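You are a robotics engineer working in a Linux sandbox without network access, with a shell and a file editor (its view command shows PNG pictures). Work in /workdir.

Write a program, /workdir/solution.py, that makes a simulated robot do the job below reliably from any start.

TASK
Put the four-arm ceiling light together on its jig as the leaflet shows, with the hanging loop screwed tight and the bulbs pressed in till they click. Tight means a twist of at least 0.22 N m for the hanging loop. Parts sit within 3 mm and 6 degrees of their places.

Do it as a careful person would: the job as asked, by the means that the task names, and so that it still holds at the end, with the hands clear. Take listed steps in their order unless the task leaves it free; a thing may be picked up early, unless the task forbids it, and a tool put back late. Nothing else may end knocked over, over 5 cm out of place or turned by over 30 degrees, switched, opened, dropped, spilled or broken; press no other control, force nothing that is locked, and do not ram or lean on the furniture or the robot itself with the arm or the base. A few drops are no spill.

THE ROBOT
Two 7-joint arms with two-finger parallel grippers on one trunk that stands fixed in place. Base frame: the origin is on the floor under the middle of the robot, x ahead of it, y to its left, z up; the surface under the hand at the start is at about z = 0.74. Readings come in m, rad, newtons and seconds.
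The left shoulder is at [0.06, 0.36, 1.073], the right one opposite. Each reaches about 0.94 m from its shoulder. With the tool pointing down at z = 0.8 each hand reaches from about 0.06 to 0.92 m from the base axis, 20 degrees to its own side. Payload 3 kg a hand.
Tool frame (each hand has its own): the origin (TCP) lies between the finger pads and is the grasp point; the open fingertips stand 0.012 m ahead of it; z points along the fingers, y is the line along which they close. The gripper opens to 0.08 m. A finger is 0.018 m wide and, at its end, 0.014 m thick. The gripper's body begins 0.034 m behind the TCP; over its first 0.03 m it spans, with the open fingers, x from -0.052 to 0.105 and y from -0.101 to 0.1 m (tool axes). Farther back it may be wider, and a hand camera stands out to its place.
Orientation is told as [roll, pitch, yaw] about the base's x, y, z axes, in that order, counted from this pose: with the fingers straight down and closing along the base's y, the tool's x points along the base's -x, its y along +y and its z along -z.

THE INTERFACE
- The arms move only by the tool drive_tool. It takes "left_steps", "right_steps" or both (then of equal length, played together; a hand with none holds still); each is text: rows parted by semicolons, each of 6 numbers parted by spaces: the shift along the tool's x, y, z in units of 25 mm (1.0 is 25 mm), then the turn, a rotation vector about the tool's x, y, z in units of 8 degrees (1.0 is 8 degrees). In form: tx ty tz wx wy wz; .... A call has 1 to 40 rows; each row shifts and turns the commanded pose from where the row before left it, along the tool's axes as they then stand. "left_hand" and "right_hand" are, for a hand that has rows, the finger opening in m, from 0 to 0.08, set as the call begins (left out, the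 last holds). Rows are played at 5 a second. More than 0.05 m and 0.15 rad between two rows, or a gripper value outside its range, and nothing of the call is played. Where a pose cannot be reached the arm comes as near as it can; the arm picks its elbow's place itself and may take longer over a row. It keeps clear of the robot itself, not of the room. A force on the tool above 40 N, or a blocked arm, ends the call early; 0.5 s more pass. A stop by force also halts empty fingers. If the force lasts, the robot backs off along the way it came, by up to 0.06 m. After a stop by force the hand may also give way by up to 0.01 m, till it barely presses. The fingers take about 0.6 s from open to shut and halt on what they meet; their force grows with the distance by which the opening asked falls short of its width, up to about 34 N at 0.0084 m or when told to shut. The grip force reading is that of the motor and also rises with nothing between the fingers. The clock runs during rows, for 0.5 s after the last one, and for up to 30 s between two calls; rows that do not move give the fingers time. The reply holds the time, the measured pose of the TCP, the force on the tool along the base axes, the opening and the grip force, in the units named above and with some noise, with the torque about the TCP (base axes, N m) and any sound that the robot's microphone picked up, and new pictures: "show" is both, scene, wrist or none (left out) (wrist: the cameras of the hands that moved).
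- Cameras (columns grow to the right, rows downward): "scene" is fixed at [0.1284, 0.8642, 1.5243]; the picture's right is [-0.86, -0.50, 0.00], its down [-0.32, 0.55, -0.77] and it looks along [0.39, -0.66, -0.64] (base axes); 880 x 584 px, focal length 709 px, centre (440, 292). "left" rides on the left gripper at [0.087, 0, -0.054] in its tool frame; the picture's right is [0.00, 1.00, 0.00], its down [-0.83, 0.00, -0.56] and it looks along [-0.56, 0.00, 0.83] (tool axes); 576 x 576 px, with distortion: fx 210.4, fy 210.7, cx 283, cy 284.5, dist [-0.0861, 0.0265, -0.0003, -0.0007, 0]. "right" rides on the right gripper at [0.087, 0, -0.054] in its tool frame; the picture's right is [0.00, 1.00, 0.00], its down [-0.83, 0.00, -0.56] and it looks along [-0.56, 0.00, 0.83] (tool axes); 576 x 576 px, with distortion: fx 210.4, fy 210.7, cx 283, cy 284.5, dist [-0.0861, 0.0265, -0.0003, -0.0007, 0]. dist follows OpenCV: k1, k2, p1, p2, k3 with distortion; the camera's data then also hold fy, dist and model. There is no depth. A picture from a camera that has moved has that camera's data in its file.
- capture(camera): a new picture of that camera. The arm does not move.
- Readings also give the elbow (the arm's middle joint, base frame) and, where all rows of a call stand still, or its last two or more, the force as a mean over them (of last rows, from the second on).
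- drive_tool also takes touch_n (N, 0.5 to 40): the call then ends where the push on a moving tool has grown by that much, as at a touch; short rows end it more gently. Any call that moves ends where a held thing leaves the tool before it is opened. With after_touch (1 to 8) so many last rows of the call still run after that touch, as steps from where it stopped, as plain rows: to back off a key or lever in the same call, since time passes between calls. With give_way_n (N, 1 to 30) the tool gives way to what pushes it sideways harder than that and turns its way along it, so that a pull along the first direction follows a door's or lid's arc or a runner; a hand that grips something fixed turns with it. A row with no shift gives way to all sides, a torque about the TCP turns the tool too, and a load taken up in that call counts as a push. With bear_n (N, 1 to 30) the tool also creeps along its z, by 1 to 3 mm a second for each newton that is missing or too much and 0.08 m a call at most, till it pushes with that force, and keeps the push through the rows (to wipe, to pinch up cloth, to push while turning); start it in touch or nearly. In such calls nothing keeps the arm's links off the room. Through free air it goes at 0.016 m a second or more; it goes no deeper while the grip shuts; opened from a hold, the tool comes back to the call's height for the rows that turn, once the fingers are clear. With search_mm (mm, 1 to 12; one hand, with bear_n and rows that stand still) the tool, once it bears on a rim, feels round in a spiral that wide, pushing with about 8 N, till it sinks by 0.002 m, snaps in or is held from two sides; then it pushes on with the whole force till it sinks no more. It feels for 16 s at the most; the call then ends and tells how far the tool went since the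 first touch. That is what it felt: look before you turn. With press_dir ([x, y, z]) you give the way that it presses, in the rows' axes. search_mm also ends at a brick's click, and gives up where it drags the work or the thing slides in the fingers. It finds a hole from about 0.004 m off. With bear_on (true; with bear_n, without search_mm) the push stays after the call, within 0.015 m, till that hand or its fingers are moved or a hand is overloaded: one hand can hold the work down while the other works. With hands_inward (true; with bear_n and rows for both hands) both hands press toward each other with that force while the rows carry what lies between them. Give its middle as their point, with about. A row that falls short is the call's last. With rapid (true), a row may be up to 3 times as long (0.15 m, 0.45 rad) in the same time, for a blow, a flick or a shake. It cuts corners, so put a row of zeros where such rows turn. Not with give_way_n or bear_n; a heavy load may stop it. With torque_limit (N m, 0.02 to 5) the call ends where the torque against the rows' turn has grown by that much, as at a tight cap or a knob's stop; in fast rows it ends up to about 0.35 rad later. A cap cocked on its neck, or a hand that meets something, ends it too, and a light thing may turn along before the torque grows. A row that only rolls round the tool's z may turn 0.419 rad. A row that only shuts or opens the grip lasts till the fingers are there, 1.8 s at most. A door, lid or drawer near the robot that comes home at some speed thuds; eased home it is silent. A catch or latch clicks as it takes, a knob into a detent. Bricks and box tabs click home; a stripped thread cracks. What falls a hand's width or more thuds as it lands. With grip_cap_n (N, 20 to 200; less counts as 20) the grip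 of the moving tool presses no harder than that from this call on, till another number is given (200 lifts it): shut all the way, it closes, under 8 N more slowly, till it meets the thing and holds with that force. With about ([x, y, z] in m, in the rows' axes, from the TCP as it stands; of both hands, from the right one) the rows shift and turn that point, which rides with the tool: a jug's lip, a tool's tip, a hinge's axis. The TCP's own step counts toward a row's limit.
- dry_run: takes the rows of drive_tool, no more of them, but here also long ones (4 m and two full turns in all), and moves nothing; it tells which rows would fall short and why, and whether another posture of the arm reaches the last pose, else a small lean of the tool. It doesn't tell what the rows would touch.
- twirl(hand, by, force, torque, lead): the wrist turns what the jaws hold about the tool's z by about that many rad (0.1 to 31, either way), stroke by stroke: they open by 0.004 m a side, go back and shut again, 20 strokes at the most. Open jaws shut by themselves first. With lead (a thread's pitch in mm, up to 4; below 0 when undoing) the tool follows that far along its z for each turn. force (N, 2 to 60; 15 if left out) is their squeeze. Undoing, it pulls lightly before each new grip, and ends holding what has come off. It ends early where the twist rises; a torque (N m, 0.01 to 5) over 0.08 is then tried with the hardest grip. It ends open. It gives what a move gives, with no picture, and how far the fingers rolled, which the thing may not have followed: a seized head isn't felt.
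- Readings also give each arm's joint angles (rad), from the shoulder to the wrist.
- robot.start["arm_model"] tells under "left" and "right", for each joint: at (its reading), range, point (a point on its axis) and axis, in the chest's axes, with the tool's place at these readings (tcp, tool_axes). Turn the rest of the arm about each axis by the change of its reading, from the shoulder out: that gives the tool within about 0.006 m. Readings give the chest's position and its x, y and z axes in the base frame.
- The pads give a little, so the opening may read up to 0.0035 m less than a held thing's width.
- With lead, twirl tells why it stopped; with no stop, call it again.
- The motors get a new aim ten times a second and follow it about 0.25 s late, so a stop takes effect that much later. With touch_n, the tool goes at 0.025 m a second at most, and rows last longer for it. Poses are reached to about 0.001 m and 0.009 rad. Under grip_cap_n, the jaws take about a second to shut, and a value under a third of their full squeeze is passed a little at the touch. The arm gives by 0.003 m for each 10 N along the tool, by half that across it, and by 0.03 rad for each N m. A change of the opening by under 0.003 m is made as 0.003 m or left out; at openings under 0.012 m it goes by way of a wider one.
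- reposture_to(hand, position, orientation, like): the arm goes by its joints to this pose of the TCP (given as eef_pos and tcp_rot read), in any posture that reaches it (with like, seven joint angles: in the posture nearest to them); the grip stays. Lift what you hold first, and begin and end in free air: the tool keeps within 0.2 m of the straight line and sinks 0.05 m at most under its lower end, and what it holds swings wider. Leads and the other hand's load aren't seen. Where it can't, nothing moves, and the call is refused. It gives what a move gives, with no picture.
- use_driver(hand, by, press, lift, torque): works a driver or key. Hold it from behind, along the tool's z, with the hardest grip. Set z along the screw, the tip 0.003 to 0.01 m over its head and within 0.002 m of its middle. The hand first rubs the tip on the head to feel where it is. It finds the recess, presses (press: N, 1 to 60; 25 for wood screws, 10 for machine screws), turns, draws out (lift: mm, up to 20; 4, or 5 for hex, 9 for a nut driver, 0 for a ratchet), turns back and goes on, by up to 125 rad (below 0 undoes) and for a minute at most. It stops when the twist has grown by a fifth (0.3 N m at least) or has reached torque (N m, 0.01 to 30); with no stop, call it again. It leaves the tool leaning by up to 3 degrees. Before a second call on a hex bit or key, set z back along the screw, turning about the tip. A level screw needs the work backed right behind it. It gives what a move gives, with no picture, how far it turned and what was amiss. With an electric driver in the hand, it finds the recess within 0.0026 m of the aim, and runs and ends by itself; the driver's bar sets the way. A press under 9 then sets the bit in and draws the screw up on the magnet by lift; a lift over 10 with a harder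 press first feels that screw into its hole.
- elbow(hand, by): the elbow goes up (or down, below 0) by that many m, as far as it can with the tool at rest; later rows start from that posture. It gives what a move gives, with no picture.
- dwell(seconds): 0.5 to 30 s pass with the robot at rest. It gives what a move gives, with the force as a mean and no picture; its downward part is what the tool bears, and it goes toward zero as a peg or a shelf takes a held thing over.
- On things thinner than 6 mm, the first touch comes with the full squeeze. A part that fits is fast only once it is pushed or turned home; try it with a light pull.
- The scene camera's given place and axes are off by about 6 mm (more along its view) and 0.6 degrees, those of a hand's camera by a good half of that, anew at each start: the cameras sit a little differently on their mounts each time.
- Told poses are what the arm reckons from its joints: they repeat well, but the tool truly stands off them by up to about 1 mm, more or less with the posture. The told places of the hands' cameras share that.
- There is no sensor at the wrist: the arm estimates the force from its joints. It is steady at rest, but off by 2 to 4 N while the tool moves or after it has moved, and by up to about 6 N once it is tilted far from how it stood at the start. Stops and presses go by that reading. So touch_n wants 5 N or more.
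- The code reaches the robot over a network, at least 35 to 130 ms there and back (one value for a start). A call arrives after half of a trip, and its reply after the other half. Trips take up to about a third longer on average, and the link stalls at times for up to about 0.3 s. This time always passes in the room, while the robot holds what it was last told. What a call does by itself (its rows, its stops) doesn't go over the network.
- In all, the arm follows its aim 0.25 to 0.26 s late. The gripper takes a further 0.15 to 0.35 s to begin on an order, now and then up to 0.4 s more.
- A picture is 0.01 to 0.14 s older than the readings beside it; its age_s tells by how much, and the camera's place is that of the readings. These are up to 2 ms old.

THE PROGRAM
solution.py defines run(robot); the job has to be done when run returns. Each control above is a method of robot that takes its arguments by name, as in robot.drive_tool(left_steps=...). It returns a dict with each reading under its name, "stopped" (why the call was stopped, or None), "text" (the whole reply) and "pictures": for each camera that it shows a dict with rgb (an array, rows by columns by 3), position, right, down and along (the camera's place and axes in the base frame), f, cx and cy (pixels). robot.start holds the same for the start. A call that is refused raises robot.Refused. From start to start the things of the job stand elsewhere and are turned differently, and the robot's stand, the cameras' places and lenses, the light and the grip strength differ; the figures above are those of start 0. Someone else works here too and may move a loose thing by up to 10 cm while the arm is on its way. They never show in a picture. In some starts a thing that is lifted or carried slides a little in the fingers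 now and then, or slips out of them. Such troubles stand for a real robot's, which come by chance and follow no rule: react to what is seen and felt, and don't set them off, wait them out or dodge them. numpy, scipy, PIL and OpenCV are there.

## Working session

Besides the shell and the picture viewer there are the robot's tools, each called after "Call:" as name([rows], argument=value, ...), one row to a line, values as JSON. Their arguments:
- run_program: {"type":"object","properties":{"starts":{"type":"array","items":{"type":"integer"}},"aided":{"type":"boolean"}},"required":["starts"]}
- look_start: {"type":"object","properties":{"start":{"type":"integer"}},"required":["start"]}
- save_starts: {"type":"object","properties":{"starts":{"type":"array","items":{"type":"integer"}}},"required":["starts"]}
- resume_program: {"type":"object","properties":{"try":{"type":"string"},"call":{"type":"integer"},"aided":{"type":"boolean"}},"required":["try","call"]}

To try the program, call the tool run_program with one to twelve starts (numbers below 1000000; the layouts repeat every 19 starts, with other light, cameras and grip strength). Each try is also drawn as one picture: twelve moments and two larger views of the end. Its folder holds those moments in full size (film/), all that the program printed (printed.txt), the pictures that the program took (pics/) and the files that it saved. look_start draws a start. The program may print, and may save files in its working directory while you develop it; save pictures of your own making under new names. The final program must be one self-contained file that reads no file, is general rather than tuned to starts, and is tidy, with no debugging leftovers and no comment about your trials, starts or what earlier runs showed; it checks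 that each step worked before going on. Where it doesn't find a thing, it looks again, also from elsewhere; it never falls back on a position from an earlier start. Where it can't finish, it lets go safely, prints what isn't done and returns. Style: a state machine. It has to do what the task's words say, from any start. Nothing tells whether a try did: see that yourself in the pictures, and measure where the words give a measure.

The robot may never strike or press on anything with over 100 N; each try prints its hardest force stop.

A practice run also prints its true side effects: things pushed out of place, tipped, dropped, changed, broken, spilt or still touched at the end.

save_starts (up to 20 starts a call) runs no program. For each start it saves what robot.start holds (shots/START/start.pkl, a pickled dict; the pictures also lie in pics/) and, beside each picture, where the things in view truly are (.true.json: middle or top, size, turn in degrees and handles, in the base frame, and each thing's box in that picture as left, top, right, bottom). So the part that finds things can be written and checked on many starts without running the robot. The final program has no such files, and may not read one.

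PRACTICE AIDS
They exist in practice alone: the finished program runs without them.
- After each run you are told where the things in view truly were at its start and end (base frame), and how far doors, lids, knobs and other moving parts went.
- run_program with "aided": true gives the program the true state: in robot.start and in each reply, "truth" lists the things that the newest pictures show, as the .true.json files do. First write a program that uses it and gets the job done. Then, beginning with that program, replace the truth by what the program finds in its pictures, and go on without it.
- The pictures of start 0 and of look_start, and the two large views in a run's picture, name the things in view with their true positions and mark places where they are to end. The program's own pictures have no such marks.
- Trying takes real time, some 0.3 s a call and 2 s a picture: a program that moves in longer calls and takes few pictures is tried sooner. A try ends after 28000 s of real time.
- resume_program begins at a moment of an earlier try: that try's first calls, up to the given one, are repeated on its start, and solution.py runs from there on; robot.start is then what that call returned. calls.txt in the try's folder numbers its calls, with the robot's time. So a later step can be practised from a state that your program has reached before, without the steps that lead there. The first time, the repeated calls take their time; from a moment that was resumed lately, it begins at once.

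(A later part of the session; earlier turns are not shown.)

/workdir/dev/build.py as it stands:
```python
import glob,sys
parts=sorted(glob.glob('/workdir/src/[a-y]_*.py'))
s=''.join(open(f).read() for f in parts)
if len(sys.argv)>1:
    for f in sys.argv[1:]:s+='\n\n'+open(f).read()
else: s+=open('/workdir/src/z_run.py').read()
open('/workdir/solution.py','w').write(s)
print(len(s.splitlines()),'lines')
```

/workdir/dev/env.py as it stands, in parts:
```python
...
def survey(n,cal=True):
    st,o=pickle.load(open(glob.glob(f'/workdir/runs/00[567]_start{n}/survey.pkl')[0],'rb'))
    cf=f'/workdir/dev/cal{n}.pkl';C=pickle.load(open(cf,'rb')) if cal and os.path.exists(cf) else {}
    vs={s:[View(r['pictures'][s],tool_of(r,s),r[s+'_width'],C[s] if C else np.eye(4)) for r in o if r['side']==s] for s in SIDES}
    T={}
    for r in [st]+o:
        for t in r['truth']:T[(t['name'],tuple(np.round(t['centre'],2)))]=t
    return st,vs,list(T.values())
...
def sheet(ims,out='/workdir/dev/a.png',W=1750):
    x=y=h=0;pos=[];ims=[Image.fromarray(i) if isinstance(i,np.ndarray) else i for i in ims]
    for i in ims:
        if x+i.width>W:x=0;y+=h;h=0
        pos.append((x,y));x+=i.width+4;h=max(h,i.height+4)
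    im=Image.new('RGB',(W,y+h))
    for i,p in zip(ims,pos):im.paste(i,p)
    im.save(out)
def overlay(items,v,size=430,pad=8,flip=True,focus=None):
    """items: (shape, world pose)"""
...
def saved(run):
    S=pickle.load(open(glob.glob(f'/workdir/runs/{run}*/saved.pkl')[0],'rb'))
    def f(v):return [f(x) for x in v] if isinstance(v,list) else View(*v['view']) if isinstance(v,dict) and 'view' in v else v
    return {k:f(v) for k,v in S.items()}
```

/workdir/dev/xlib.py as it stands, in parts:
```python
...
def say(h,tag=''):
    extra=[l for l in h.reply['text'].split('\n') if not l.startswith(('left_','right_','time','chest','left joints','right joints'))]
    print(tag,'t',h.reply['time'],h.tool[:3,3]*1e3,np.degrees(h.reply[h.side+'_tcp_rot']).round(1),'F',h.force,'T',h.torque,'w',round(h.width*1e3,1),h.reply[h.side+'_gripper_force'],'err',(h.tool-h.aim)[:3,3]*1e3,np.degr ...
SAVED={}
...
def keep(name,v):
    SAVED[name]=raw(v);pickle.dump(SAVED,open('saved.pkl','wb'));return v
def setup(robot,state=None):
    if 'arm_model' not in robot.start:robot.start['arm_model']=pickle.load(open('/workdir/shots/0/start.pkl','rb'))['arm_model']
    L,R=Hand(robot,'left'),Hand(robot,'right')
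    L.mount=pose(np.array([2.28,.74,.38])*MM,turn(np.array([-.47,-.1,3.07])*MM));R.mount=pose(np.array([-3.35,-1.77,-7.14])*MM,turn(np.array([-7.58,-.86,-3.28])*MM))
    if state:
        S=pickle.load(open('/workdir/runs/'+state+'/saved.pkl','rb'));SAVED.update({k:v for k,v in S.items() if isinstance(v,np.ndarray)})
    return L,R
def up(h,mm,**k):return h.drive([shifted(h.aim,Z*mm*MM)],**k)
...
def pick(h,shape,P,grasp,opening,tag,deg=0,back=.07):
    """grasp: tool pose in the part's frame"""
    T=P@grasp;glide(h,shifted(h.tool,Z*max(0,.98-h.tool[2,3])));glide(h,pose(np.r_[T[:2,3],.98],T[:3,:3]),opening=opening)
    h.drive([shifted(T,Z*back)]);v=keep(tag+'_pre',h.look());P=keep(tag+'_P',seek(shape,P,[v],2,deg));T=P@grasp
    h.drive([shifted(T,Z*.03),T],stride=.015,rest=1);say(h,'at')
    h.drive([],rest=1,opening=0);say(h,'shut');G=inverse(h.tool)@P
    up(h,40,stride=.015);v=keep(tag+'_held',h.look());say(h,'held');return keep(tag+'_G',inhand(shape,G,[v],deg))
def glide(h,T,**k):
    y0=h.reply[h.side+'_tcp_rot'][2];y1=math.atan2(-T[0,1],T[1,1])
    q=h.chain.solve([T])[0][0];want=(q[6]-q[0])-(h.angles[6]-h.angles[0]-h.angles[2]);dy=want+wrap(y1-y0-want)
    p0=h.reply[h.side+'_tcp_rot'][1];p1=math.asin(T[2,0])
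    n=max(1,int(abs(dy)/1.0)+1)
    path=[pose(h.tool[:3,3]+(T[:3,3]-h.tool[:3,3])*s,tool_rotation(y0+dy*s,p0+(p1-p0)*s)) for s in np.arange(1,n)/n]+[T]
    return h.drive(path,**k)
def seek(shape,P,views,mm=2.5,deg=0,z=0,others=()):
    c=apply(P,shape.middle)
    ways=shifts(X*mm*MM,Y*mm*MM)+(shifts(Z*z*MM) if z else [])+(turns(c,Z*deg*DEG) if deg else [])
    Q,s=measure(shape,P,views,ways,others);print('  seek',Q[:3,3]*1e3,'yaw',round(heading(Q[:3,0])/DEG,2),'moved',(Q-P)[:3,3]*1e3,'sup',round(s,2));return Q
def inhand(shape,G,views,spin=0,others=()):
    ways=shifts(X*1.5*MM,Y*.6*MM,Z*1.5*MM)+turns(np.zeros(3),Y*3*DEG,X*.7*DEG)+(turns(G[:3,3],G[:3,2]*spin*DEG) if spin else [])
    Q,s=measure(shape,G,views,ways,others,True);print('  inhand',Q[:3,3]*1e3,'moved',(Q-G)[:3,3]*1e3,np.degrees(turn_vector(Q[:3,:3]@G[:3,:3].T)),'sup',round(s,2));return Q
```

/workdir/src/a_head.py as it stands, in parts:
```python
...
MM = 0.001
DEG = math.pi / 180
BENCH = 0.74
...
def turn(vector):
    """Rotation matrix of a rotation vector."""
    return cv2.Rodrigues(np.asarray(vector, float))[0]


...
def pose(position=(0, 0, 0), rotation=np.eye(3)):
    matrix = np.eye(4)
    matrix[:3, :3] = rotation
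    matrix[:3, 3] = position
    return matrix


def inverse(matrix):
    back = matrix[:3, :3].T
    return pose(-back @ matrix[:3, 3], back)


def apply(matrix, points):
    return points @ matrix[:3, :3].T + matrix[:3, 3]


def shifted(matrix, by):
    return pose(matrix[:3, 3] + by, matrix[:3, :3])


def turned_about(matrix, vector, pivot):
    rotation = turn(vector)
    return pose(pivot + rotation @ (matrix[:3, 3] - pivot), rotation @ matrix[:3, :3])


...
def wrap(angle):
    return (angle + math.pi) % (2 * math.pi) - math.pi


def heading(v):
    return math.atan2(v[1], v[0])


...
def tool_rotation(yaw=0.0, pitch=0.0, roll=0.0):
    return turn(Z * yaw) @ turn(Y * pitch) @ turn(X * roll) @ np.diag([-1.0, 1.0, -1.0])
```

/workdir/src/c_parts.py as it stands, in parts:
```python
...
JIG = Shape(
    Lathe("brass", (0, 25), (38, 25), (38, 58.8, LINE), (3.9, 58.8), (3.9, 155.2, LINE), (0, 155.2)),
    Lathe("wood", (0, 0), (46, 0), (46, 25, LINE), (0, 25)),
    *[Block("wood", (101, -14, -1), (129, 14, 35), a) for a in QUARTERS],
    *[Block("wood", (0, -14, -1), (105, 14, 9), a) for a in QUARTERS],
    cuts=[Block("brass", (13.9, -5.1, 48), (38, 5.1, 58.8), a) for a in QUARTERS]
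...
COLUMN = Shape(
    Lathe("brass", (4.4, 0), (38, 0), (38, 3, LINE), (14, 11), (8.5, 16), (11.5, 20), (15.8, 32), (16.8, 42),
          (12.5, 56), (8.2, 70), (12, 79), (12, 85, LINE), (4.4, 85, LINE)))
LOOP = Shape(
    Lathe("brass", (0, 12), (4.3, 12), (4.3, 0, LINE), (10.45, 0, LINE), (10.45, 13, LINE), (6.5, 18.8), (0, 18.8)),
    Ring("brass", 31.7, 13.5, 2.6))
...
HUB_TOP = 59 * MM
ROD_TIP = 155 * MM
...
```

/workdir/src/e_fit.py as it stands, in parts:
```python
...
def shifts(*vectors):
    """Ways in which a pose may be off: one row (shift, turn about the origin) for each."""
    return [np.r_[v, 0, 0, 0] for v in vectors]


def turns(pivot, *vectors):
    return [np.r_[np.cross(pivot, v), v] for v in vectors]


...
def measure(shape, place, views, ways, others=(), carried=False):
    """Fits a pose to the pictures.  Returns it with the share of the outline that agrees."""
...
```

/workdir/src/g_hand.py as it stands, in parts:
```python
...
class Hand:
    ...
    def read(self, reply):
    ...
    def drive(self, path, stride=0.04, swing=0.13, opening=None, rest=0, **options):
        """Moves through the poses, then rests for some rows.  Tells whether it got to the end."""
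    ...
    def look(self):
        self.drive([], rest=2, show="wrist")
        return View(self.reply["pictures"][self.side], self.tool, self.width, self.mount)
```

View /workdir/runs/011_start0/film.png

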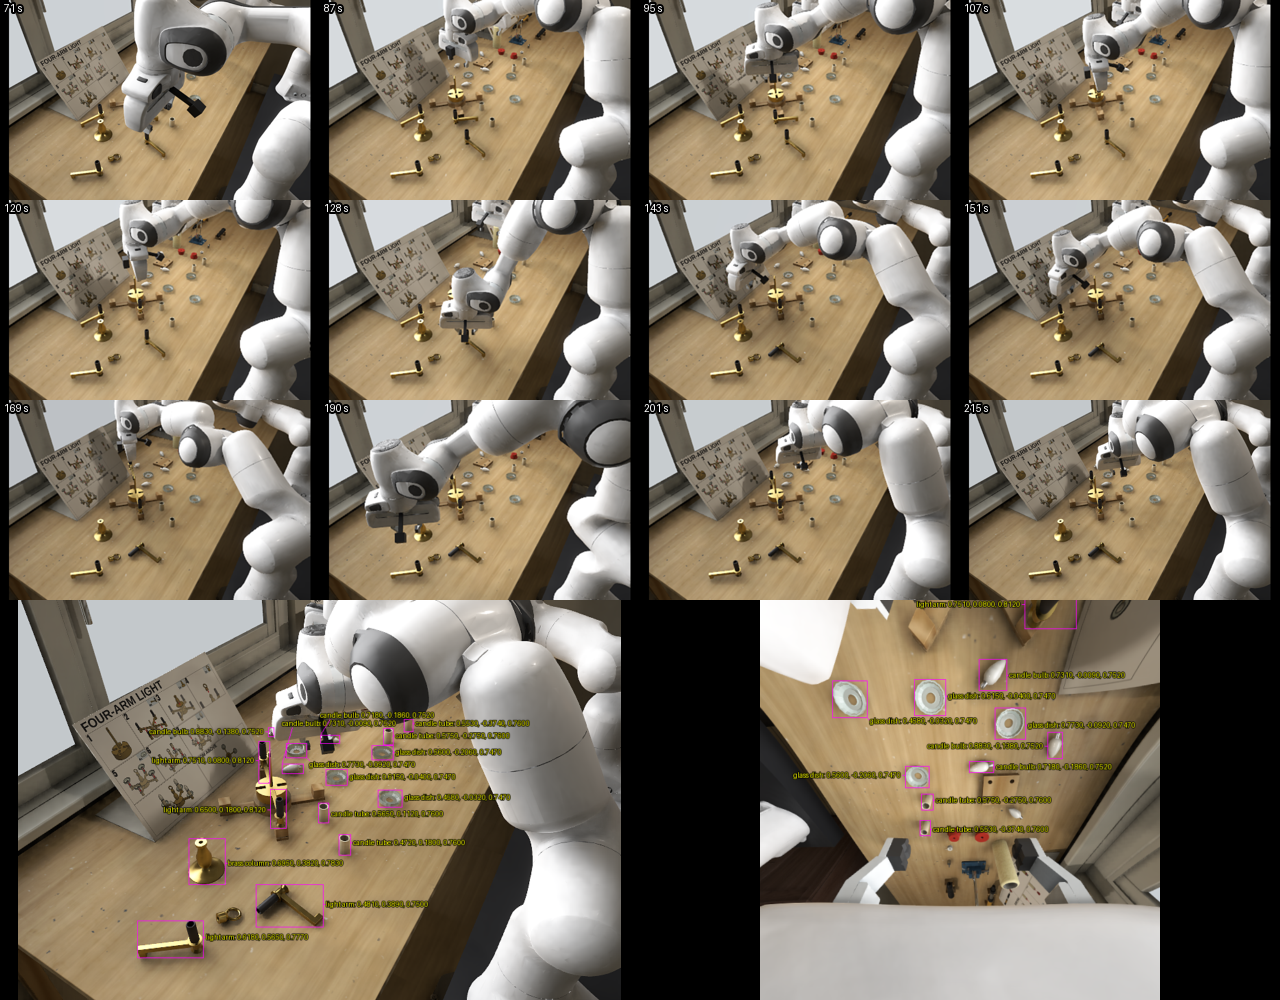

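```bash
cd /workdir; ls runs/011_start0/film runs/011_start0/pics; sed -n '60,90p' runs/011_start0/calls.txt | tr '\n' ';'; echo;  sed -n '60,90p' runs/010_start0/calls.txt | tr '\n' ';'
```

```text
runs/011_start0/film:
00_71s.png
01_87s.png
02_95s.png
03_107s.png
04_120s.png
05_128s.png
06_143s.png
07_151s.png
08_169s.png
09_190s.png
10_201s.png
11_215s.png

runs/011_start0/pics:
111_left.json
111_left.png
115_left.json
115_left.png
120_left.json
120_left.png
125_left.json
125_left.png
131_left.json
131_left.png
134_left.json
134_left.png
139_left.json
139_left.png
143_left.json
143_left.png
148_left.json
148_left.png
153_left.json
153_left.png
157_left.json
157_left.png
60 118.0 s drive_tool;61 119.0 s drive_tool;62 120.1 s drive_tool;63 124.0 s drive_tool;64 125.2 s drive_tool;65 126.2 s drive_tool;66 128.1 s drive_tool;67 129.3 s drive_tool;68 130.5 s drive_tool;69 130.9 s drive_tool;70 132.1 s drive_tool;71 134.9 s drive_tool;72 136.0 s drive_tool;73 137.0 s drive_tool;74 138.6 s drive_tool;75 139.6 s drive_tool;76 141.4 s drive_tool;77 142.8 s drive_tool;78 144.2 s drive_tool;79 145.6 s drive_tool;80 147.2 s drive_tool;81 148.6 s drive_tool;82 150.0 s drive_tool;83 151.0 s drive_tool;84 152.4 s drive_tool;85 153.8 s drive_tool;86 154.8 s drive_tool;87 156.1 s drive_tool;88 157.3 s drive_tool;89 158.5 s drive_tool;90 159.5 s drive_tool;
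60 118.0 s drive_tool;61 119.0 s drive_tool;62 120.1 s drive_tool;63 124.0 s drive_tool;64 125.2 s drive_tool;65 126.2 s drive_tool;66 128.1 s drive_tool;67 129.3 s drive_tool;68 130.5 s drive_tool;69 131.5 s drive_tool;70 132.7 s drive_tool;71 135.4 s drive_tool;72 136.5 s drive_tool;73 137.5 s drive_tool;74 139.1 s drive_tool;75 140.1 s drive_tool;76 141.9 s drive_tool;77 143.3 s drive_tool;78 144.7 s drive_tool;79 146.1 s drive_tool;80 147.7 s drive_tool;81 149.2 s drive_tool;82 150.4 s drive_tool;83 151.4 s drive_tool;84 152.8 s drive_tool;85 154.2 s drive_tool;86 155.2 s drive_tool;
```

```bash
cd /workdir/dev; cat > t10.py <<'E'
from env import *
st,vs,T=survey(19);V=vs['left']
def lying(shape,x,y,hd,tilt):
    R=turn(Z*hd)@turn(Y*tilt)@turn(Z*math.pi/2);P=pose([0,0,0],R);p=apply(P,shape.points);c=apply(P,shape.middle)
    return pose([x-c[0],y-c[1],BENCH-p[:,2].min()],R)
# scene pixel of loop -> bench
pic=st['pictures']['scene'];r=np.array(pic['along'])+np.array(pic['right'])*(308-pic['cx'])/pic['f']+np.array(pic['down'])*(461-pic['cy'])/pic['f'];c=np.array(pic['position']);c=c+r*(0.75-c[2])/r[2];print(c)
best=[]
for hd in np.arange(0,360,30):
    P=lying(LOOP,c[0],c[1],hd*DEG,103*DEG);m=apply(P,LOOP.middle)
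    Q,s=measure(LOOP,P,V[:3],shifts(X*7*MM,Y*7*MM)+turns(m,Z*10*DEG));best.append((s,hd,Q))
s,hd,Q=max(best,key=lambda b:b[0]);print(s,apply(Q,LOOP.middle)*1e3,heading(Q[:3,2])/DEG,Q[:3,3]*1e3,[round(b[0],2) for b in best])
sheet([overlay([(LOOP,Q)],v,300) for v in V[:3]])
E
python t10.py
```

```text
[ 0.34 -0.2   0.75]
0.0 [ 343.83 -200.25  747.28] 0.0 [ 320.55 -200.25  752.65] [0.0, 0.0, 0.0, 0.0, 0.0, 0.0, 0.0, 0.0, 0.0, 0.0, 0.0, 0.0]
```

```bash
cd /workdir/dev; sed -i "s#^pic=st\['pictures'\]#print([pickle.load(open(f'../shots/{k}/start.pkl','rb'))['pictures']['scene']['position'] for k in range(6)]);pic=pickle.load(open('../shots/0/start.pkl','rb'))['pictures']#" t10.py; python t10.py
```

```text
[array([0.13, 0.86, 1.52]), array([ 0.25, -1.09,  1.69]), array([ 0.26, -0.65,  1.71]), array([0.3 , 0.63, 1.64]), array([0.16, 0.74, 1.71]), array([0.24, 0.72, 1.57])]
[0.57 0.45 0.75]
0.6287683950899057 [576.14 452.05 747.28] -117.30873276115071 [586.82 472.74 752.65] [0.35, 0.28, 0.34, 0.34, 0.32, 0.26, 0.26, 0.43, 0.63, 0.46, 0.44, 0.36]
```

```bash
cd /workdir; cat >> dev/xlib.py <<'E'
def lying(shape,x,y,hd,tilt):
    R=turn(Z*hd*DEG)@turn(Y*tilt*DEG)@turn(Z*math.pi/2);P=pose([0,0,0],R);p=apply(P,shape.points);c=apply(P,shape.middle)
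    return pose([x-c[0],y-c[1],BENCH-p[:,2].min()],R)
def spun(goal,G,yaw):
    T=goal@inverse(G);return turned_about(T,Z*wrap(yaw*DEG-math.atan2(-T[0,1],T[1,1])),goal[:3,3])
E
cat > dev/x4.py <<'E'
def run(robot):
    L,R=setup(robot,'010_start0');jig=SAVED['jig']
    G=pick(L,COLUMN,pose([.695,.382,BENCH]),pose(Z*.079,tool_rotation(0)),.045,'c')
    if L.width<.005:return
    goal=shifted(jig,Z*HUB_TOP);T=spun(goal,G,0);up(L,130);glide(L,shifted(T,Z*.125));L.drive([shifted(T,Z*.102)])
    v=keep('c_al',L.look());J=keep('c_J',seek(JIG,jig,[v],1.5,.3,others=[(COLUMN,v.tool@G)]));G=keep('c_G1',inhand(COLUMN,G,[v]))
    T=shifted(spun(shifted(J,Z*HUB_TOP),G,0),Y*.0025);L.drive([shifted(T,Z*.100)],rest=1);say(L,'hover')
    L.drive([shifted(T,Z*.086)],stride=.003,touch_n=6);say(L,'down')
    if L.stopped:
        L.drive([],rest=2,bear_n=10,search_mm=5);say(L,'search');L.aim=L.tool
        T=pose(np.r_[L.tool[:2,3],T[2,3]],T[:3,:3])
    for z in (70,40,10,-4):
        L.drive([shifted(T,Z*z*MM)],stride=.005,touch_n=12,rest=1);say(L,f'z{z} {(L.tool-T)[:3,3]*1e3}')
        if L.stopped:break
    L.drive([],rest=1,opening=.045);up(L,50,stride=.015);v=keep('c_done',L.look());seek(COLUMN,goal,[v],1,0,1)
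    P=lying(LOOP,.576,.452,-117,103)
    G=pick(L,LOOP,P,inverse(P)@pose(apply(P,Z*.008)+Z*.004,tool_rotation(-117*DEG,45*DEG)),.04,'l',4)
    if L.width<.005:return
    goal=shifted(J,Z*ROD_TIP);T=spun(goal,G,-45);up(L,190);glide(L,shifted(T,Z*.07));L.drive([shifted(T,Z*.008)])
    v=keep('l_al',L.look());say(L,'over');G=keep('l_G1',inhand(LOOP,G,[v],2));keep('J',J)
E
python dev/build.py dev/xlib.py dev/x4.py
```

```text
795 lines
```

Call:
resume_program(try="010_start0", call=86, aided=true)

```text
start 0: the program ran to its end; ended at 207 s after 33 calls; force stops 1, the hardest at 40 N; side effects: pd loop is still touched; picture: runs/012_start0/film.png
truly, at the start (base frame, m): light arm middle [0.47, 0.332, 0.777], turned -15.0 degrees; glass dish middle [0.458, -0.032, 0.747], turned 61.0 degrees; candle tube middle [0.472, 0.18, 0.76], turned -149.0 degrees; light arm middle [0.613, 0.561, 0.777], turned -141.0 degrees; glass dish middle [0.56, -0.206, 0.747], turned -89.0 degrees; candle tube middle [0.575, -0.275, 0.76], turned -53.0 degrees; light arm middle [0.789, 0.341, 0.777], turned -109.0 degrees; glass dish middle [0.615, -0.04, 0.747], turned 99.0 degrees; candle tube middle [0.565, 0.112, 0.76], turned 23.0 degrees; light arm middle [0.586, 0.22, 0.777], turned 39.0 degrees; glass dish middle [0.773, -0.092, 0.747], turned -81.0 degrees; candle tube middle [0.553, -0.374, 0.76], turned 140.0 degrees; brass column middle [0.695, 0.382, 0.783], turned 11.0 degrees; candle bulb middle [0.731, -0.009, 0.752], turned 118.0 degrees; candle bulb middle [0.718, -0.186, 0.752], turned 100.0 degrees; candle bulb middle [0.883, -0.138, 0.752], turned -10.0 degrees
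truly, at the end (base frame, m): light arm middle [0.481, 0.389, 0.749], turned -10.0 degrees; glass dish middle [0.458, -0.032, 0.747], turned 61.0 degrees; candle tube middle [0.472, 0.18, 0.76], turned -149.0 degrees; light arm middle [0.613, 0.561, 0.777], turned -141.0 degrees; glass dish middle [0.56, -0.206, 0.747], turned -89.0 degrees; candle tube middle [0.575, -0.275, 0.76], turned -53.0 degrees; light arm middle [0.789, 0.341, 0.777], turned -109.0 degrees; glass dish middle [0.615, -0.04, 0.747], turned 99.0 degrees; candle tube middle [0.565, 0.112, 0.76], turned 23.0 degrees; light arm middle [0.65, 0.18, 0.812], turned 135.0 degrees; glass dish middle [0.773, -0.092, 0.747], turned -81.0 degrees; candle tube middle [0.553, -0.374, 0.76], turned 140.0 degrees; brass column middle [0.7, 0.13, 0.841], turned 12.0 degrees; candle bulb middle [0.731, -0.009, 0.752], turned 118.0 degrees; candle bulb middle [0.718, -0.186, 0.752], turned 100.0 degrees; candle bulb middle [0.883, -0.138, 0.752], turned -10.0 degrees
 [-1.13  1.77 -0.16] T [-0.18 -0.04 -0.13] w 23.5 34.2 err [-0.16 -0.09 -0.7 ] [-0.17  0.   -0.23] 
  inhand [ 0.27 -0.19 78.28] moved [ 0.33 -0.38 -0.32] [ 0.57  0.12 -0.  ] sup 0.75
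  seek [700.8  129.95 739.54] yaw 44.97 moved [0.23 0.02 0.  ] sup 0.54
  inhand [ 0.85 -0.51 77.78] moved [ 0.58 -0.32 -0.49] [ 0.04 -0.13  0.  ] sup 0.73
hover t 172.8 [702.1 133.2 976.7] [ 0.2  0.  -0.1] F [ 0.2 -1.6  0. ] T [ 0.21  0.17 -0.08] w 23.5 34.2 err [0.44 1.06 0.37] [-0.38 -0.01 -0.11] 
down t 174.4 [701.5 131.7 962.8] [ 0.1  0.  -0.2] F [-0.4 -3.   1.7] T [-0.17  0.19  0.04] w 23.5 34.6 err [-0.16 -0.44  0.47] [-0.49 -0.01 -0.23] 
z70 [ 0.34 -0.64 76.27] t 176.0 [702.  131.5 952.6] [ 0.1  0.  -0.3] F [-3.6 -0.6  9.9] T [-0.14  0.07 -0.02] w 23.5 34.1 err [ 0.34 -0.64  6.27] [-0.49 -0.   -0.29] 
z40 [ 0.14 -1.24 40.47] t 178.0 [701.8 130.9 916.8] [ 0.3  0.  -0.2] F [-2.1 -3.8 -0.5] T [-0.19  0.06  0.22] w 23.1 34.4 err [ 0.14 -1.24  0.47] [-0.32 -0.01 -0.17] 
z10 [-0.46 -1.54 11.37] t 180.0 [701.2 130.6 887.7] [ 0.4 -0.2 -0.2] F [-0.6 -4.8  1. ] T [0.08 0.12 0.13] w 23.1 33.9 err [-0.46 -1.54  1.37] [-0.21 -0.23 -0.17] 
z-4 [-0.26 -1.74  1.07] t 181.4 [701.4 130.4 877.4] [ 0.5 -0.3 -0.2] F [-7.  -2.7  8.5] T [-0.01  0.15  0.09] w 23.1 34.3 err [-0.26 -1.74  5.07] [-0.09 -0.29 -0.17] 
  seek [700.2  130.42 799.28] yaw 45.04 moved [-0.36  0.49  0.73] sup 0.68
  seek [587.58 472.1  752.65] yaw -27.25 moved [ 1.01 -0.64  0.  ] sup 0.67
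at t 195.5 [584.7 465.1 754.9] [   0.    44.8 -117.3] F [-0.1  1.6 -1.1] T [0.11 0.07 0.07] w 40.1 0.1 err [0. 0. 0.] [0. 0. 0.] ['stops so far: 1, the hardest at 40 N', 'stopped in row 6 (left hand): the force on the tool passed its limit at 40 N (the readings are from after the stop); the commanded pose is now the measured one']
shut t 196.7 [584.7 465.1 754.9] [   0.    44.8 -117.3] F [-0.29  1.44 -0.91] T [0.14 0.06 0.06] w 20.1 34.4 err [0. 0. 0.] [0. 0. 0.] ['stops so far: 1, the hardest at 40 N']
held t 198.9 [584.1 464.9 795.2] [   0.    44.8 -117.3] F [ 1.7   1.51 -1.09] T [ 0.12  0.29 -0.14] w 20.1 33.9 err [-0.6 -0.2  0.3] [0. 0. 0.] ['stops so far: 1, the hardest at 40 N']
  inhand [4.14 0.32 6.4 ] moved [ 0.37  0.97 -0.51] [-2.5   0.44 -1.3 ] sup 0.69
over t 206.8 [698.2 131.4 908.7] [  0.3 -58.7 -45.4] F [-1.86 -0.79 -1.01] T [-0.13 -0.01  0.21] w 19.7 34.3 err [-0.04 -0.68 -0.71] [ 0.15 -0.29 -0.13] ['stops so far: 1, the hardest at 40 N']
  inhand [3.57 0.06 5.59] moved [-0.57 -0.26 -0.81] [-0.95  0.42 -0.41] sup 0.71
```

```bash
cd /workdir; cut -c1-330 runs/012_start0/printed.txt | head -14; tail -1 runs/012_start0/calls.txt
```

```text
  seek [696.06 381.49 740.  ] yaw 0.0 moved [ 1.06 -0.51  0.  ] sup 0.73
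at t 161.8 [696.  381.3 818.4] [-0.2  0.  -0.3] F [-0.4  0.4  1.1] T [-0.01  0.08 -0.06] w 44.9 0.1 err [-0.06 -0.19 -0.6 ] [-0.17  0.   -0.29] 
shut t 163.7 [696.  381.3 818.6] [ 0.   0.  -0.2] F [-0.3   0.82  1.53] T [ 0.    0.09 -0.05] w 23.5 34.0 err [-0.06 -0.19 -0.4 ] [ 0.    0.   -0.23] 
held t 165.9 [695.9 381.4 858.3] [-0.2  0.  -0.2] F [-1.13  1.77 -0.16] T [-0.18 -0.04 -0.13] w 23.5 34.2 err [-0.16 -0.09 -0.7 ] [-0.17  0.   -0.23] 
  inhand [ 0.27 -0.19 78.28] moved [ 0.33 -0.38 -0.32] [ 0.57  0.12 -0.  ] sup 0.75
  seek [700.8  129.95 739.54] yaw 44.97 moved [0.23 0.02 0.  ] sup 0.54
  inhand [ 0.85 -0.51 77.78] moved [ 0.58 -0.32 -0.49] [ 0.04 -0.13  0.  ] sup 0.73
hover t 172.8 [702.1 133.2 976.7] [ 0.2  0.  -0.1] F [ 0.2 -1.6  0. ] T [ 0.21  0.17 -0.08] w 23.5 34.2 err [0.44 1.06 0.37] [-0.38 -0.01 -0.11] 
down t 174.4 [701.5 131.7 962.8] [ 0.1  0.  -0.2] F [-0.4 -3.   1.7] T [-0.17  0.19  0.04] w 23.5 34.6 err [-0.16 -0.44  0.47] [-0.49 -0.01 -0.23] 
z70 [ 0.34 -0.64 76.27] t 176.0 [702.  131.5 952.6] [ 0.1  0.  -0.3] F [-3.6 -0.6  9.9] T [-0.14  0.07 -0.02] w 23.5 34.1 err [ 0.34 -0.64  6.27] [-0.49 -0.   -0.29] 
z40 [ 0.14 -1.24 40.47] t 178.0 [701.8 130.9 916.8] [ 0.3  0.  -0.2] F [-2.1 -3.8 -0.5] T [-0.19  0.06  0.22] w 23.1 34.4 err [ 0.14 -1.24  0.47] [-0.32 -0.01 -0.17] 
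z10 [-0.46 -1.54 11.37] t 180.0 [701.2 130.6 887.7] [ 0.4 -0.2 -0.2] F [-0.6 -4.8  1. ] T [0.08 0.12 0.13] w 23.1 33.9 err [-0.46 -1.54  1.37] [-0.21 -0.23 -0.17] 
z-4 [-0.26 -1.74  1.07] t 181.4 [701.4 130.4 877.4] [ 0.5 -0.3 -0.2] F [-7.  -2.7  8.5] T [-0.01  0.15  0.09] w 23.1 34.3 err [-0.26 -1.74  5.07] [-0.09 -0.29 -0.17] 
  seek [700.2  130.42 799.28] yaw 45.04 moved [-0.36  0.49  0.73] sup 0.68
119 206.8 s drive_tool
```

```bash
cd /workdir/dev; cat > t9.py <<'E'
from env import *
S=saved('012');ims=[]
J=S['J'];C=shifted(J,Z*HUB_TOP)
v=S['l_al'];ims+=[overlay([(LOOP,v.tool@S['l_G1']),(JIG,J),(COLUMN,C)],v,560,pad=70,flip=False)]
v=S['l_pre'];ims+=[overlay([(LOOP,S['l_P'])],v,400,pad=20,flip=False)]
v=S['c_al'];ims+=[overlay([(COLUMN,v.tool@S['c_G1']),(JIG,J)],v,560,pad=80,flip=False)]
sheet(ims)
E
python t9.py
```

```text
(no output)
```

View /workdir/dev/a.png

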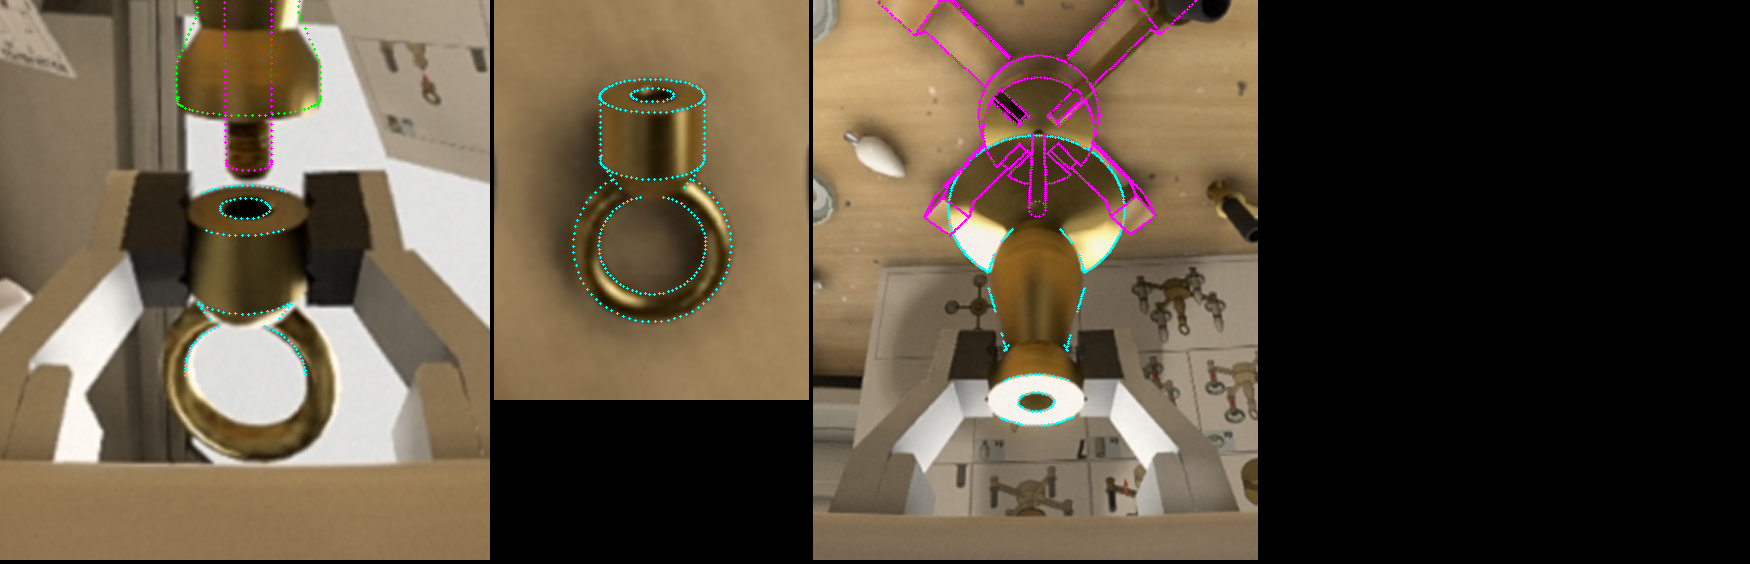

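```bash
cd /workdir; cat > dev/x5.py <<'E'
def run(robot):
    L,R=setup(robot,'012_start0');J=SAVED['J'];G=SAVED['l_G1'];goal=shifted(J,Z*ROD_TIP)
    T=spun(goal,G,-45);L.drive([shifted(T,Z*.004)],rest=1);say(L,'hover')
    for z in (0,-2,-4,-6,-9):
        L.drive([shifted(T,Z*z*MM)],stride=.002,touch_n=6,rest=1);say(L,f'z{z} {(L.tool-T)[:3,3]*1e3}')
        if L.stopped:break
    v=keep('l_on',L.look());G=inhand(LOOP,G,[v],2);P=L.tool@G;print('loop at',P[:3,3]*1e3-goal[:3,3]*1e3,P[:3,2])
    L.drive([],rest=2,opening=.045);say(L,'open');keep('l_free',L.look())
    L.drive([L.aim@pose(-Z*.04)],stride=.01);v=keep('l_back',L.look())
    c=apply(P,LOOP.middle)
    P,s=measure(LOOP,P,[v],shifts(X*MM,Y*MM,Z*MM)+turns(P[:3,3],X*3*DEG,Y*3*DEG,Z*5*DEG));print('loop at',P[:3,3]*1e3-goal[:3,3]*1e3,P[:3,2],s,heading(P[:3,0])/DEG)
    keep('l_P',P);T=pose(np.r_[goal[:2,3],P[2,3]+.0317],tool_rotation(-45*DEG))
    up(L,50);glide(L,shifted(T,Z*.05),opening=.05);keep('l_top',L.look());L.drive([T],stride=.01,rest=1);say(L,'at ring')
    L.drive([],rest=1,opening=0);say(L,'shut');keep('l_shut',L.look())
E
python dev/build.py dev/xlib.py dev/x5.py
```

```text
789 lines
```

Call:
resume_program(try="012_start0", call=119, aided=true)

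```text
start 0: the program ran to its end; ended at 229 s after 17 calls; force stops 1, the hardest at 40 N; side effects: pd loop is still touched; picture: runs/013_start0/film.png
truly, at the start (base frame, m): light arm middle [0.47, 0.332, 0.777], turned -15.0 degrees; glass dish middle [0.458, -0.032, 0.747], turned 61.0 degrees; candle tube middle [0.472, 0.18, 0.76], turned -149.0 degrees; light arm middle [0.613, 0.561, 0.777], turned -141.0 degrees; glass dish middle [0.56, -0.206, 0.747], turned -89.0 degrees; candle tube middle [0.575, -0.275, 0.76], turned -53.0 degrees; light arm middle [0.789, 0.341, 0.777], turned -109.0 degrees; glass dish middle [0.615, -0.04, 0.747], turned 99.0 degrees; candle tube middle [0.565, 0.112, 0.76], turned 23.0 degrees; light arm middle [0.586, 0.22, 0.777], turned 39.0 degrees; glass dish middle [0.773, -0.092, 0.747], turned -81.0 degrees; candle tube middle [0.553, -0.374, 0.76], turned 140.0 degrees; brass column middle [0.695, 0.382, 0.783], turned 11.0 degrees; candle bulb middle [0.731, -0.009, 0.752], turned 118.0 degrees; candle bulb middle [0.718, -0.186, 0.752], turned 100.0 degrees; candle bulb middle [0.883, -0.138, 0.752], turned -10.0 degrees
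truly, at the end (base frame, m): light arm middle [0.481, 0.389, 0.749], turned -10.0 degrees; glass dish middle [0.458, -0.032, 0.747], turned 61.0 degrees; candle tube middle [0.472, 0.18, 0.76], turned -149.0 degrees; light arm middle [0.613, 0.561, 0.777], turned -141.0 degrees; glass dish middle [0.56, -0.206, 0.747], turned -89.0 degrees; candle tube middle [0.575, -0.275, 0.76], turned -53.0 degrees; light arm middle [0.789, 0.341, 0.777], turned -109.0 degrees; glass dish middle [0.615, -0.04, 0.747], turned 99.0 degrees; candle tube middle [0.565, 0.112, 0.76], turned 23.0 degrees; light arm middle [0.65, 0.181, 0.812], turned 135.0 degrees; glass dish middle [0.773, -0.092, 0.747], turned -81.0 degrees; candle tube middle [0.553, -0.374, 0.76], turned 140.0 degrees; brass column middle [0.7, 0.13, 0.841], turned 11.0 degrees; candle bulb middle [0.731, -0.009, 0.752], turned 118.0 degrees; candle bulb middle [0.718, -0.186, 0.752], turned 100.0 degrees; candle bulb middle [0.883, -0.138, 0.752], turned -10.0 degrees
hover t 208.0 [698.7 131.6 906.5] [ -1.  -58.4 -44.2] F [-2.2 -2.5  4.9] T [0.35 0.37 0.43] w 20.1 33.7 err [ 0.02 -0.42  2.02] [ 0.3   0.64 -0.06] ['stops so far: 1, the hardest at 40 N']
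z0 [ 0.22 -0.72  4.92] t 209.2 [698.9 131.3 905.4] [ -0.8 -57.8 -44.3] F [-0.2 -3.2  8.7] T [0.58 0.68 0.4 ] w 20.1 33.9 err [ 0.22 -0.72  4.92] [0.79 0.97 0.02] ['stops so far: 1, the hardest at 40 N']
z-2 [ 0.62 -0.52  4.02] t 210.2 [699.3 131.5 904.5] [ -0.7 -57.5 -44.4] F [-0.5 -3.2 11.9] T [0.76 0.95 0.46] w 20.1 34.5 err [ 0.62 -0.52  6.02] [1.04 1.13 0.01] ['stops so far: 1, the hardest at 40 N']
z-4 [ 0.42 -1.02  3.32] t 211.2 [699.1 131.  903.8] [ -0.4 -57.1 -44.6] F [ 0.6 -3.1 14.2] T [1.02 1.14 0.41] w 20.1 34.0 err [ 0.42 -1.02  7.32] [1.43 1.31 0.02] ['stops so far: 1, the hardest at 40 N']
z-6 [ 1.22 -1.12  2.32] t 212.2 [699.9 130.9 902.8] [ -0.5 -56.7 -44.4] F [-0.9 -3.2 16.3] T [1.1  1.37 0.36] w 20.1 33.8 err [ 1.22 -1.12  8.32] [1.66 1.64 0.15] ['stops so far: 1, the hardest at 40 N']
z-9 [ 1.02 -1.32  1.92] t 213.4 [699.7 130.7 902.4] [ -0.2 -56.4 -44.6] F [ 0.  -3.4 20.4] T [1.32 1.55 0.31] w 20.1 34.0 err [ 1.02 -1.32 10.92] [1.97 1.73 0.17] ['stops so far: 1, the hardest at 40 N']
  inhand [3.71 0.3  5.29] moved [ 0.14  0.24 -0.3 ] [-0.77 -0.27 -0.32] sup 0.68
loop at [ 0.78 -0.81  1.84] [ 0.03 -0.03  1.  ]
open t 216.2 [700.1 130.9 902.2] [  0.1 -56.3 -44.6] F [-0.16 -3.56 21.4 ] T [1.5  1.74 0.29] w 44.9 0.0 err [ 1.42 -1.12 10.72] [2.23 1.73 0.51] ['stops so far: 1, the hardest at 40 N']
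loop at [ 1.27 -1.13 -0.87] [ 0.06 -0.06  1.  ] 0.45281988432620357 46.926706425739184
at ring t 225.8 [700.2 130.4 925.6] [ -0.4  -0.3 -44.8] F [-0.5 -1.  -0.2] T [0.19 0.17 0.02] w 50.0 0.0 err [-0.6   0.45  0.23] [-0.49  0.08  0.19] ['stops so far: 1, the hardest at 40 N']
shut t 227.5 [700.1 130.3 925.5] [ -0.3  -0.3 -44.8] F [-0.34 -0.97 -0.21] T [0.18 0.16 0.  ] w 31.3 34.0 err [-0.7   0.35  0.13] [-0.41 -0.    0.19] ['stops so far: 1, the hardest at 40 N']
```

```bash
cd /workdir; cut -c1-250 runs/013_start0/printed.txt | head -5; tail -1 runs/013_start0/calls.txt; cd dev; cat > t9.py <<'E'
from env import *
S=saved(sys.argv[1]);x0,y0,x1,y1,z=map(int,sys.argv[2].split(','))
sheet([cv2.resize(S[k].rgb[y0:y1,x0:x1],None,fx=z/10,fy=z/10,interpolation=cv2.INTER_CUBIC)[::-1,::-1] for k in sys.argv[3:]])
E
python t9.py 013 200,230,370,440,20 l_on l_free l_back l_top l_shut
```

```text
hover t 208.0 [698.7 131.6 906.5] [ -1.  -58.4 -44.2] F [-2.2 -2.5  4.9] T [0.35 0.37 0.43] w 20.1 33.7 err [ 0.02 -0.42  2.02] [ 0.3   0.64 -0.06] ['stops so far: 1, the hardest at 40 N']
z0 [ 0.22 -0.72  4.92] t 209.2 [698.9 131.3 905.4] [ -0.8 -57.8 -44.3] F [-0.2 -3.2  8.7] T [0.58 0.68 0.4 ] w 20.1 33.9 err [ 0.22 -0.72  4.92] [0.79 0.97 0.02] ['stops so far: 1, the hardest at 40 N']
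z-2 [ 0.62 -0.52  4.02] t 210.2 [699.3 131.5 904.5] [ -0.7 -57.5 -44.4] F [-0.5 -3.2 11.9] T [0.76 0.95 0.46] w 20.1 34.5 err [ 0.62 -0.52  6.02] [1.04 1.13 0.01] ['stops so far: 1, the hardest at 40 N']
z-4 [ 0.42 -1.02  3.32] t 211.2 [699.1 131.  903.8] [ -0.4 -57.1 -44.6] F [ 0.6 -3.1 14.2] T [1.02 1.14 0.41] w 20.1 34.0 err [ 0.42 -1.02  7.32] [1.43 1.31 0.02] ['stops so far: 1, the hardest at 40 N']
z-6 [ 1.22 -1.12  2.32] t 212.2 [699.9 130.9 902.8] [ -0.5 -56.7 -44.4] F [-0.9 -3.2 16.3] T [1.1  1.37 0.36] w 20.1 33.8 err [ 1.22 -1.12  8.32] [1.66 1.64 0.15] ['stops so far: 1, the hardest at 40 N']
136 228.5 s drive_tool
```

View /workdir/dev/a.png

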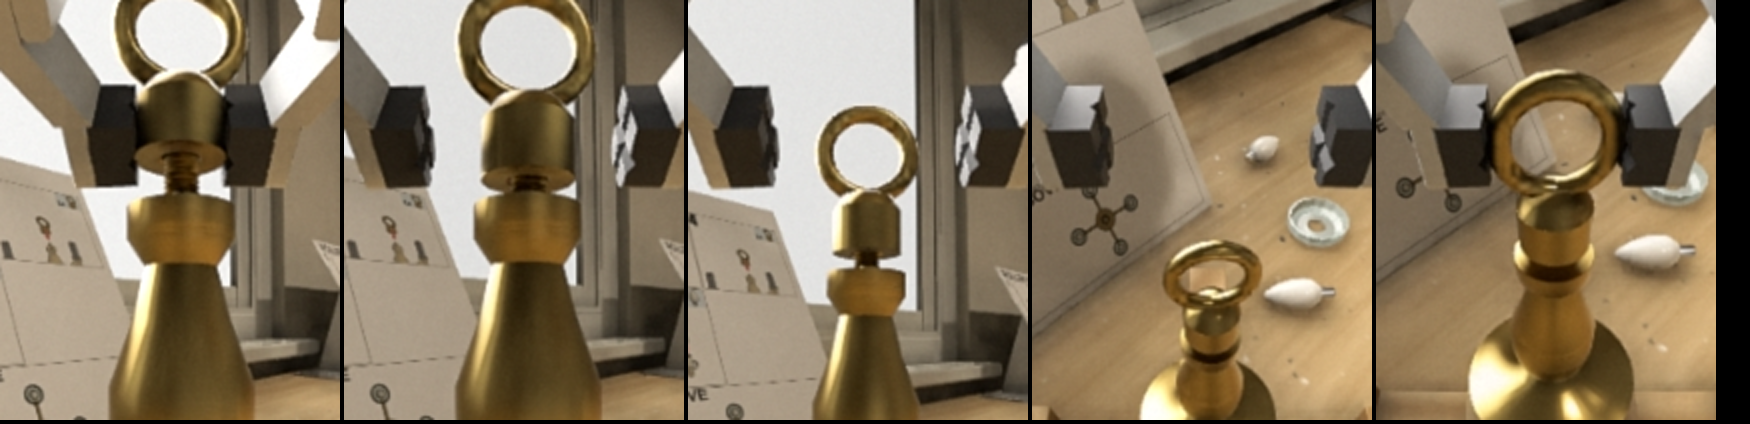

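```bash
cd /workdir; cat > dev/x6.py <<'E'
def run(robot):
    L,R=setup(robot,'013_start0');say(L,'start');keep('s',L.look())
    for k in range(3):
        t=time.time();L.read(robot.twirl(hand='left',by=12,force=25,torque=0.32,lead=1.25));L.aim=L.tool;say(L,f'twirl {time.time()-t:.0f}s');keep(f't{k}',L.look())
        if 'twist' in L.reply['text'] and 0:break
E
python dev/build.py dev/xlib.py dev/x6.py
```

```text
780 lines
```

Call:
resume_program(try="013_start0", call=136, aided=true)

```text
start 0: the program ran to its end; ended at 367 s after 7 calls; force stops 0; side effects: pd loop is still touched; picture: runs/014_start0/film.png
truly, at the start (base frame, m): light arm middle [0.47, 0.332, 0.777], turned -15.0 degrees; glass dish middle [0.458, -0.032, 0.747], turned 61.0 degrees; candle tube middle [0.472, 0.18, 0.76], turned -149.0 degrees; light arm middle [0.613, 0.561, 0.777], turned -141.0 degrees; glass dish middle [0.56, -0.206, 0.747], turned -89.0 degrees; candle tube middle [0.575, -0.275, 0.76], turned -53.0 degrees; light arm middle [0.789, 0.341, 0.777], turned -109.0 degrees; glass dish middle [0.615, -0.04, 0.747], turned 99.0 degrees; candle tube middle [0.565, 0.112, 0.76], turned 23.0 degrees; light arm middle [0.586, 0.22, 0.777], turned 39.0 degrees; glass dish middle [0.773, -0.092, 0.747], turned -81.0 degrees; candle tube middle [0.553, -0.374, 0.76], turned 140.0 degrees; brass column middle [0.695, 0.382, 0.783], turned 11.0 degrees; candle bulb middle [0.731, -0.009, 0.752], turned 118.0 degrees; candle bulb middle [0.718, -0.186, 0.752], turned 100.0 degrees; candle bulb middle [0.883, -0.138, 0.752], turned -10.0 degrees
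truly, at the end (base frame, m): light arm middle [0.481, 0.389, 0.749], turned -10.0 degrees; glass dish middle [0.458, -0.032, 0.747], turned 61.0 degrees; candle tube middle [0.472, 0.18, 0.76], turned -149.0 degrees; light arm middle [0.613, 0.561, 0.777], turned -141.0 degrees; glass dish middle [0.56, -0.206, 0.747], turned -89.0 degrees; candle tube middle [0.575, -0.275, 0.76], turned -53.0 degrees; light arm middle [0.789, 0.341, 0.777], turned -109.0 degrees; glass dish middle [0.615, -0.04, 0.747], turned 99.0 degrees; candle tube middle [0.565, 0.112, 0.76], turned 23.0 degrees; light arm middle [0.65, 0.181, 0.812], turned 135.0 degrees; glass dish middle [0.773, -0.092, 0.747], turned -81.0 degrees; candle tube middle [0.553, -0.374, 0.76], turned 140.0 degrees; brass column middle [0.7, 0.13, 0.841], turned 11.0 degrees; candle bulb middle [0.731, -0.009, 0.752], turned 118.0 degrees; candle bulb middle [0.718, -0.186, 0.752], turned 100.0 degrees; candle bulb middle [0.883, -0.138, 0.752], turned -10.0 degrees
start t 228.5 [700.  130.2 925.3] [ -0.3  -0.3 -44.8] F [-0.35 -0.97 -0.21] T [ 0.18  0.17 -0.01] w 31.3 34.0 err [0. 0. 0.] [0. 0. 0.] ['stops so far: 1, the hardest at 40 N']
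twirl 21s t 272.7 [700.1 130.1 923.6] [ -0.4   0.1 167.4] F [ 0.09  0.65 -0.5 ] T [-0.04  0.13  0.01] w 48.3 0.0 err [0. 0. 0.] [0. 0. 0.] ['stops so far: 1, the hardest at 40 N', 'fingers rolled: 12.008', 'strokes: 5']
twirl 27s t 326.0 [699.8 130.  922.6] [  -0.5    0.9 -160.7] F [-0.15 -0.04 -0.6 ] T [-0.03  0.15 -0.01] w 48.3 0.1 err [0. 0. 0.] [0. 0. 0.] ['stops so far: 1, the hardest at 40 N', 'fingers rolled: 12.008', 'strokes: 5']
twirl 28s t 365.8 [699.8 130.7 918.1] [  0.    0.2 -89. ] F [-2.13  0.15 -0.47] T [ 0.06 -0.09  0.1 ] w 5.1 33.7 err [0. 0. 0.] [0. 0. 0.] ['stops so far: 1, the hardest at 40 N', 'fingers rolled: 3.665', 'strokes: 3', 'stopped: the grip shut on nothing']
```

```bash
cd /workdir; cut -c1-650 runs/014_start0/printed.txt | head -2; tail -1 runs/014_start0/calls.txt; cd dev; python t9.py 014 200,230,370,440,20 s t0 t1 t2
```

```text
start t 228.5 [700.  130.2 925.3] [ -0.3  -0.3 -44.8] F [-0.35 -0.97 -0.21] T [ 0.18  0.17 -0.01] w 31.3 34.0 err [0. 0. 0.] [0. 0. 0.] ['stops so far: 1, the hardest at 40 N']
twirl 21s t 272.7 [700.1 130.1 923.6] [ -0.4   0.1 167.4] F [ 0.09  0.65 -0.5 ] T [-0.04  0.13  0.01] w 48.3 0.0 err [0. 0. 0.] [0. 0. 0.] ['stops so far: 1, the hardest at 40 N', 'fingers rolled: 12.008', 'strokes: 5']
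143 366.8 s drive_tool
```

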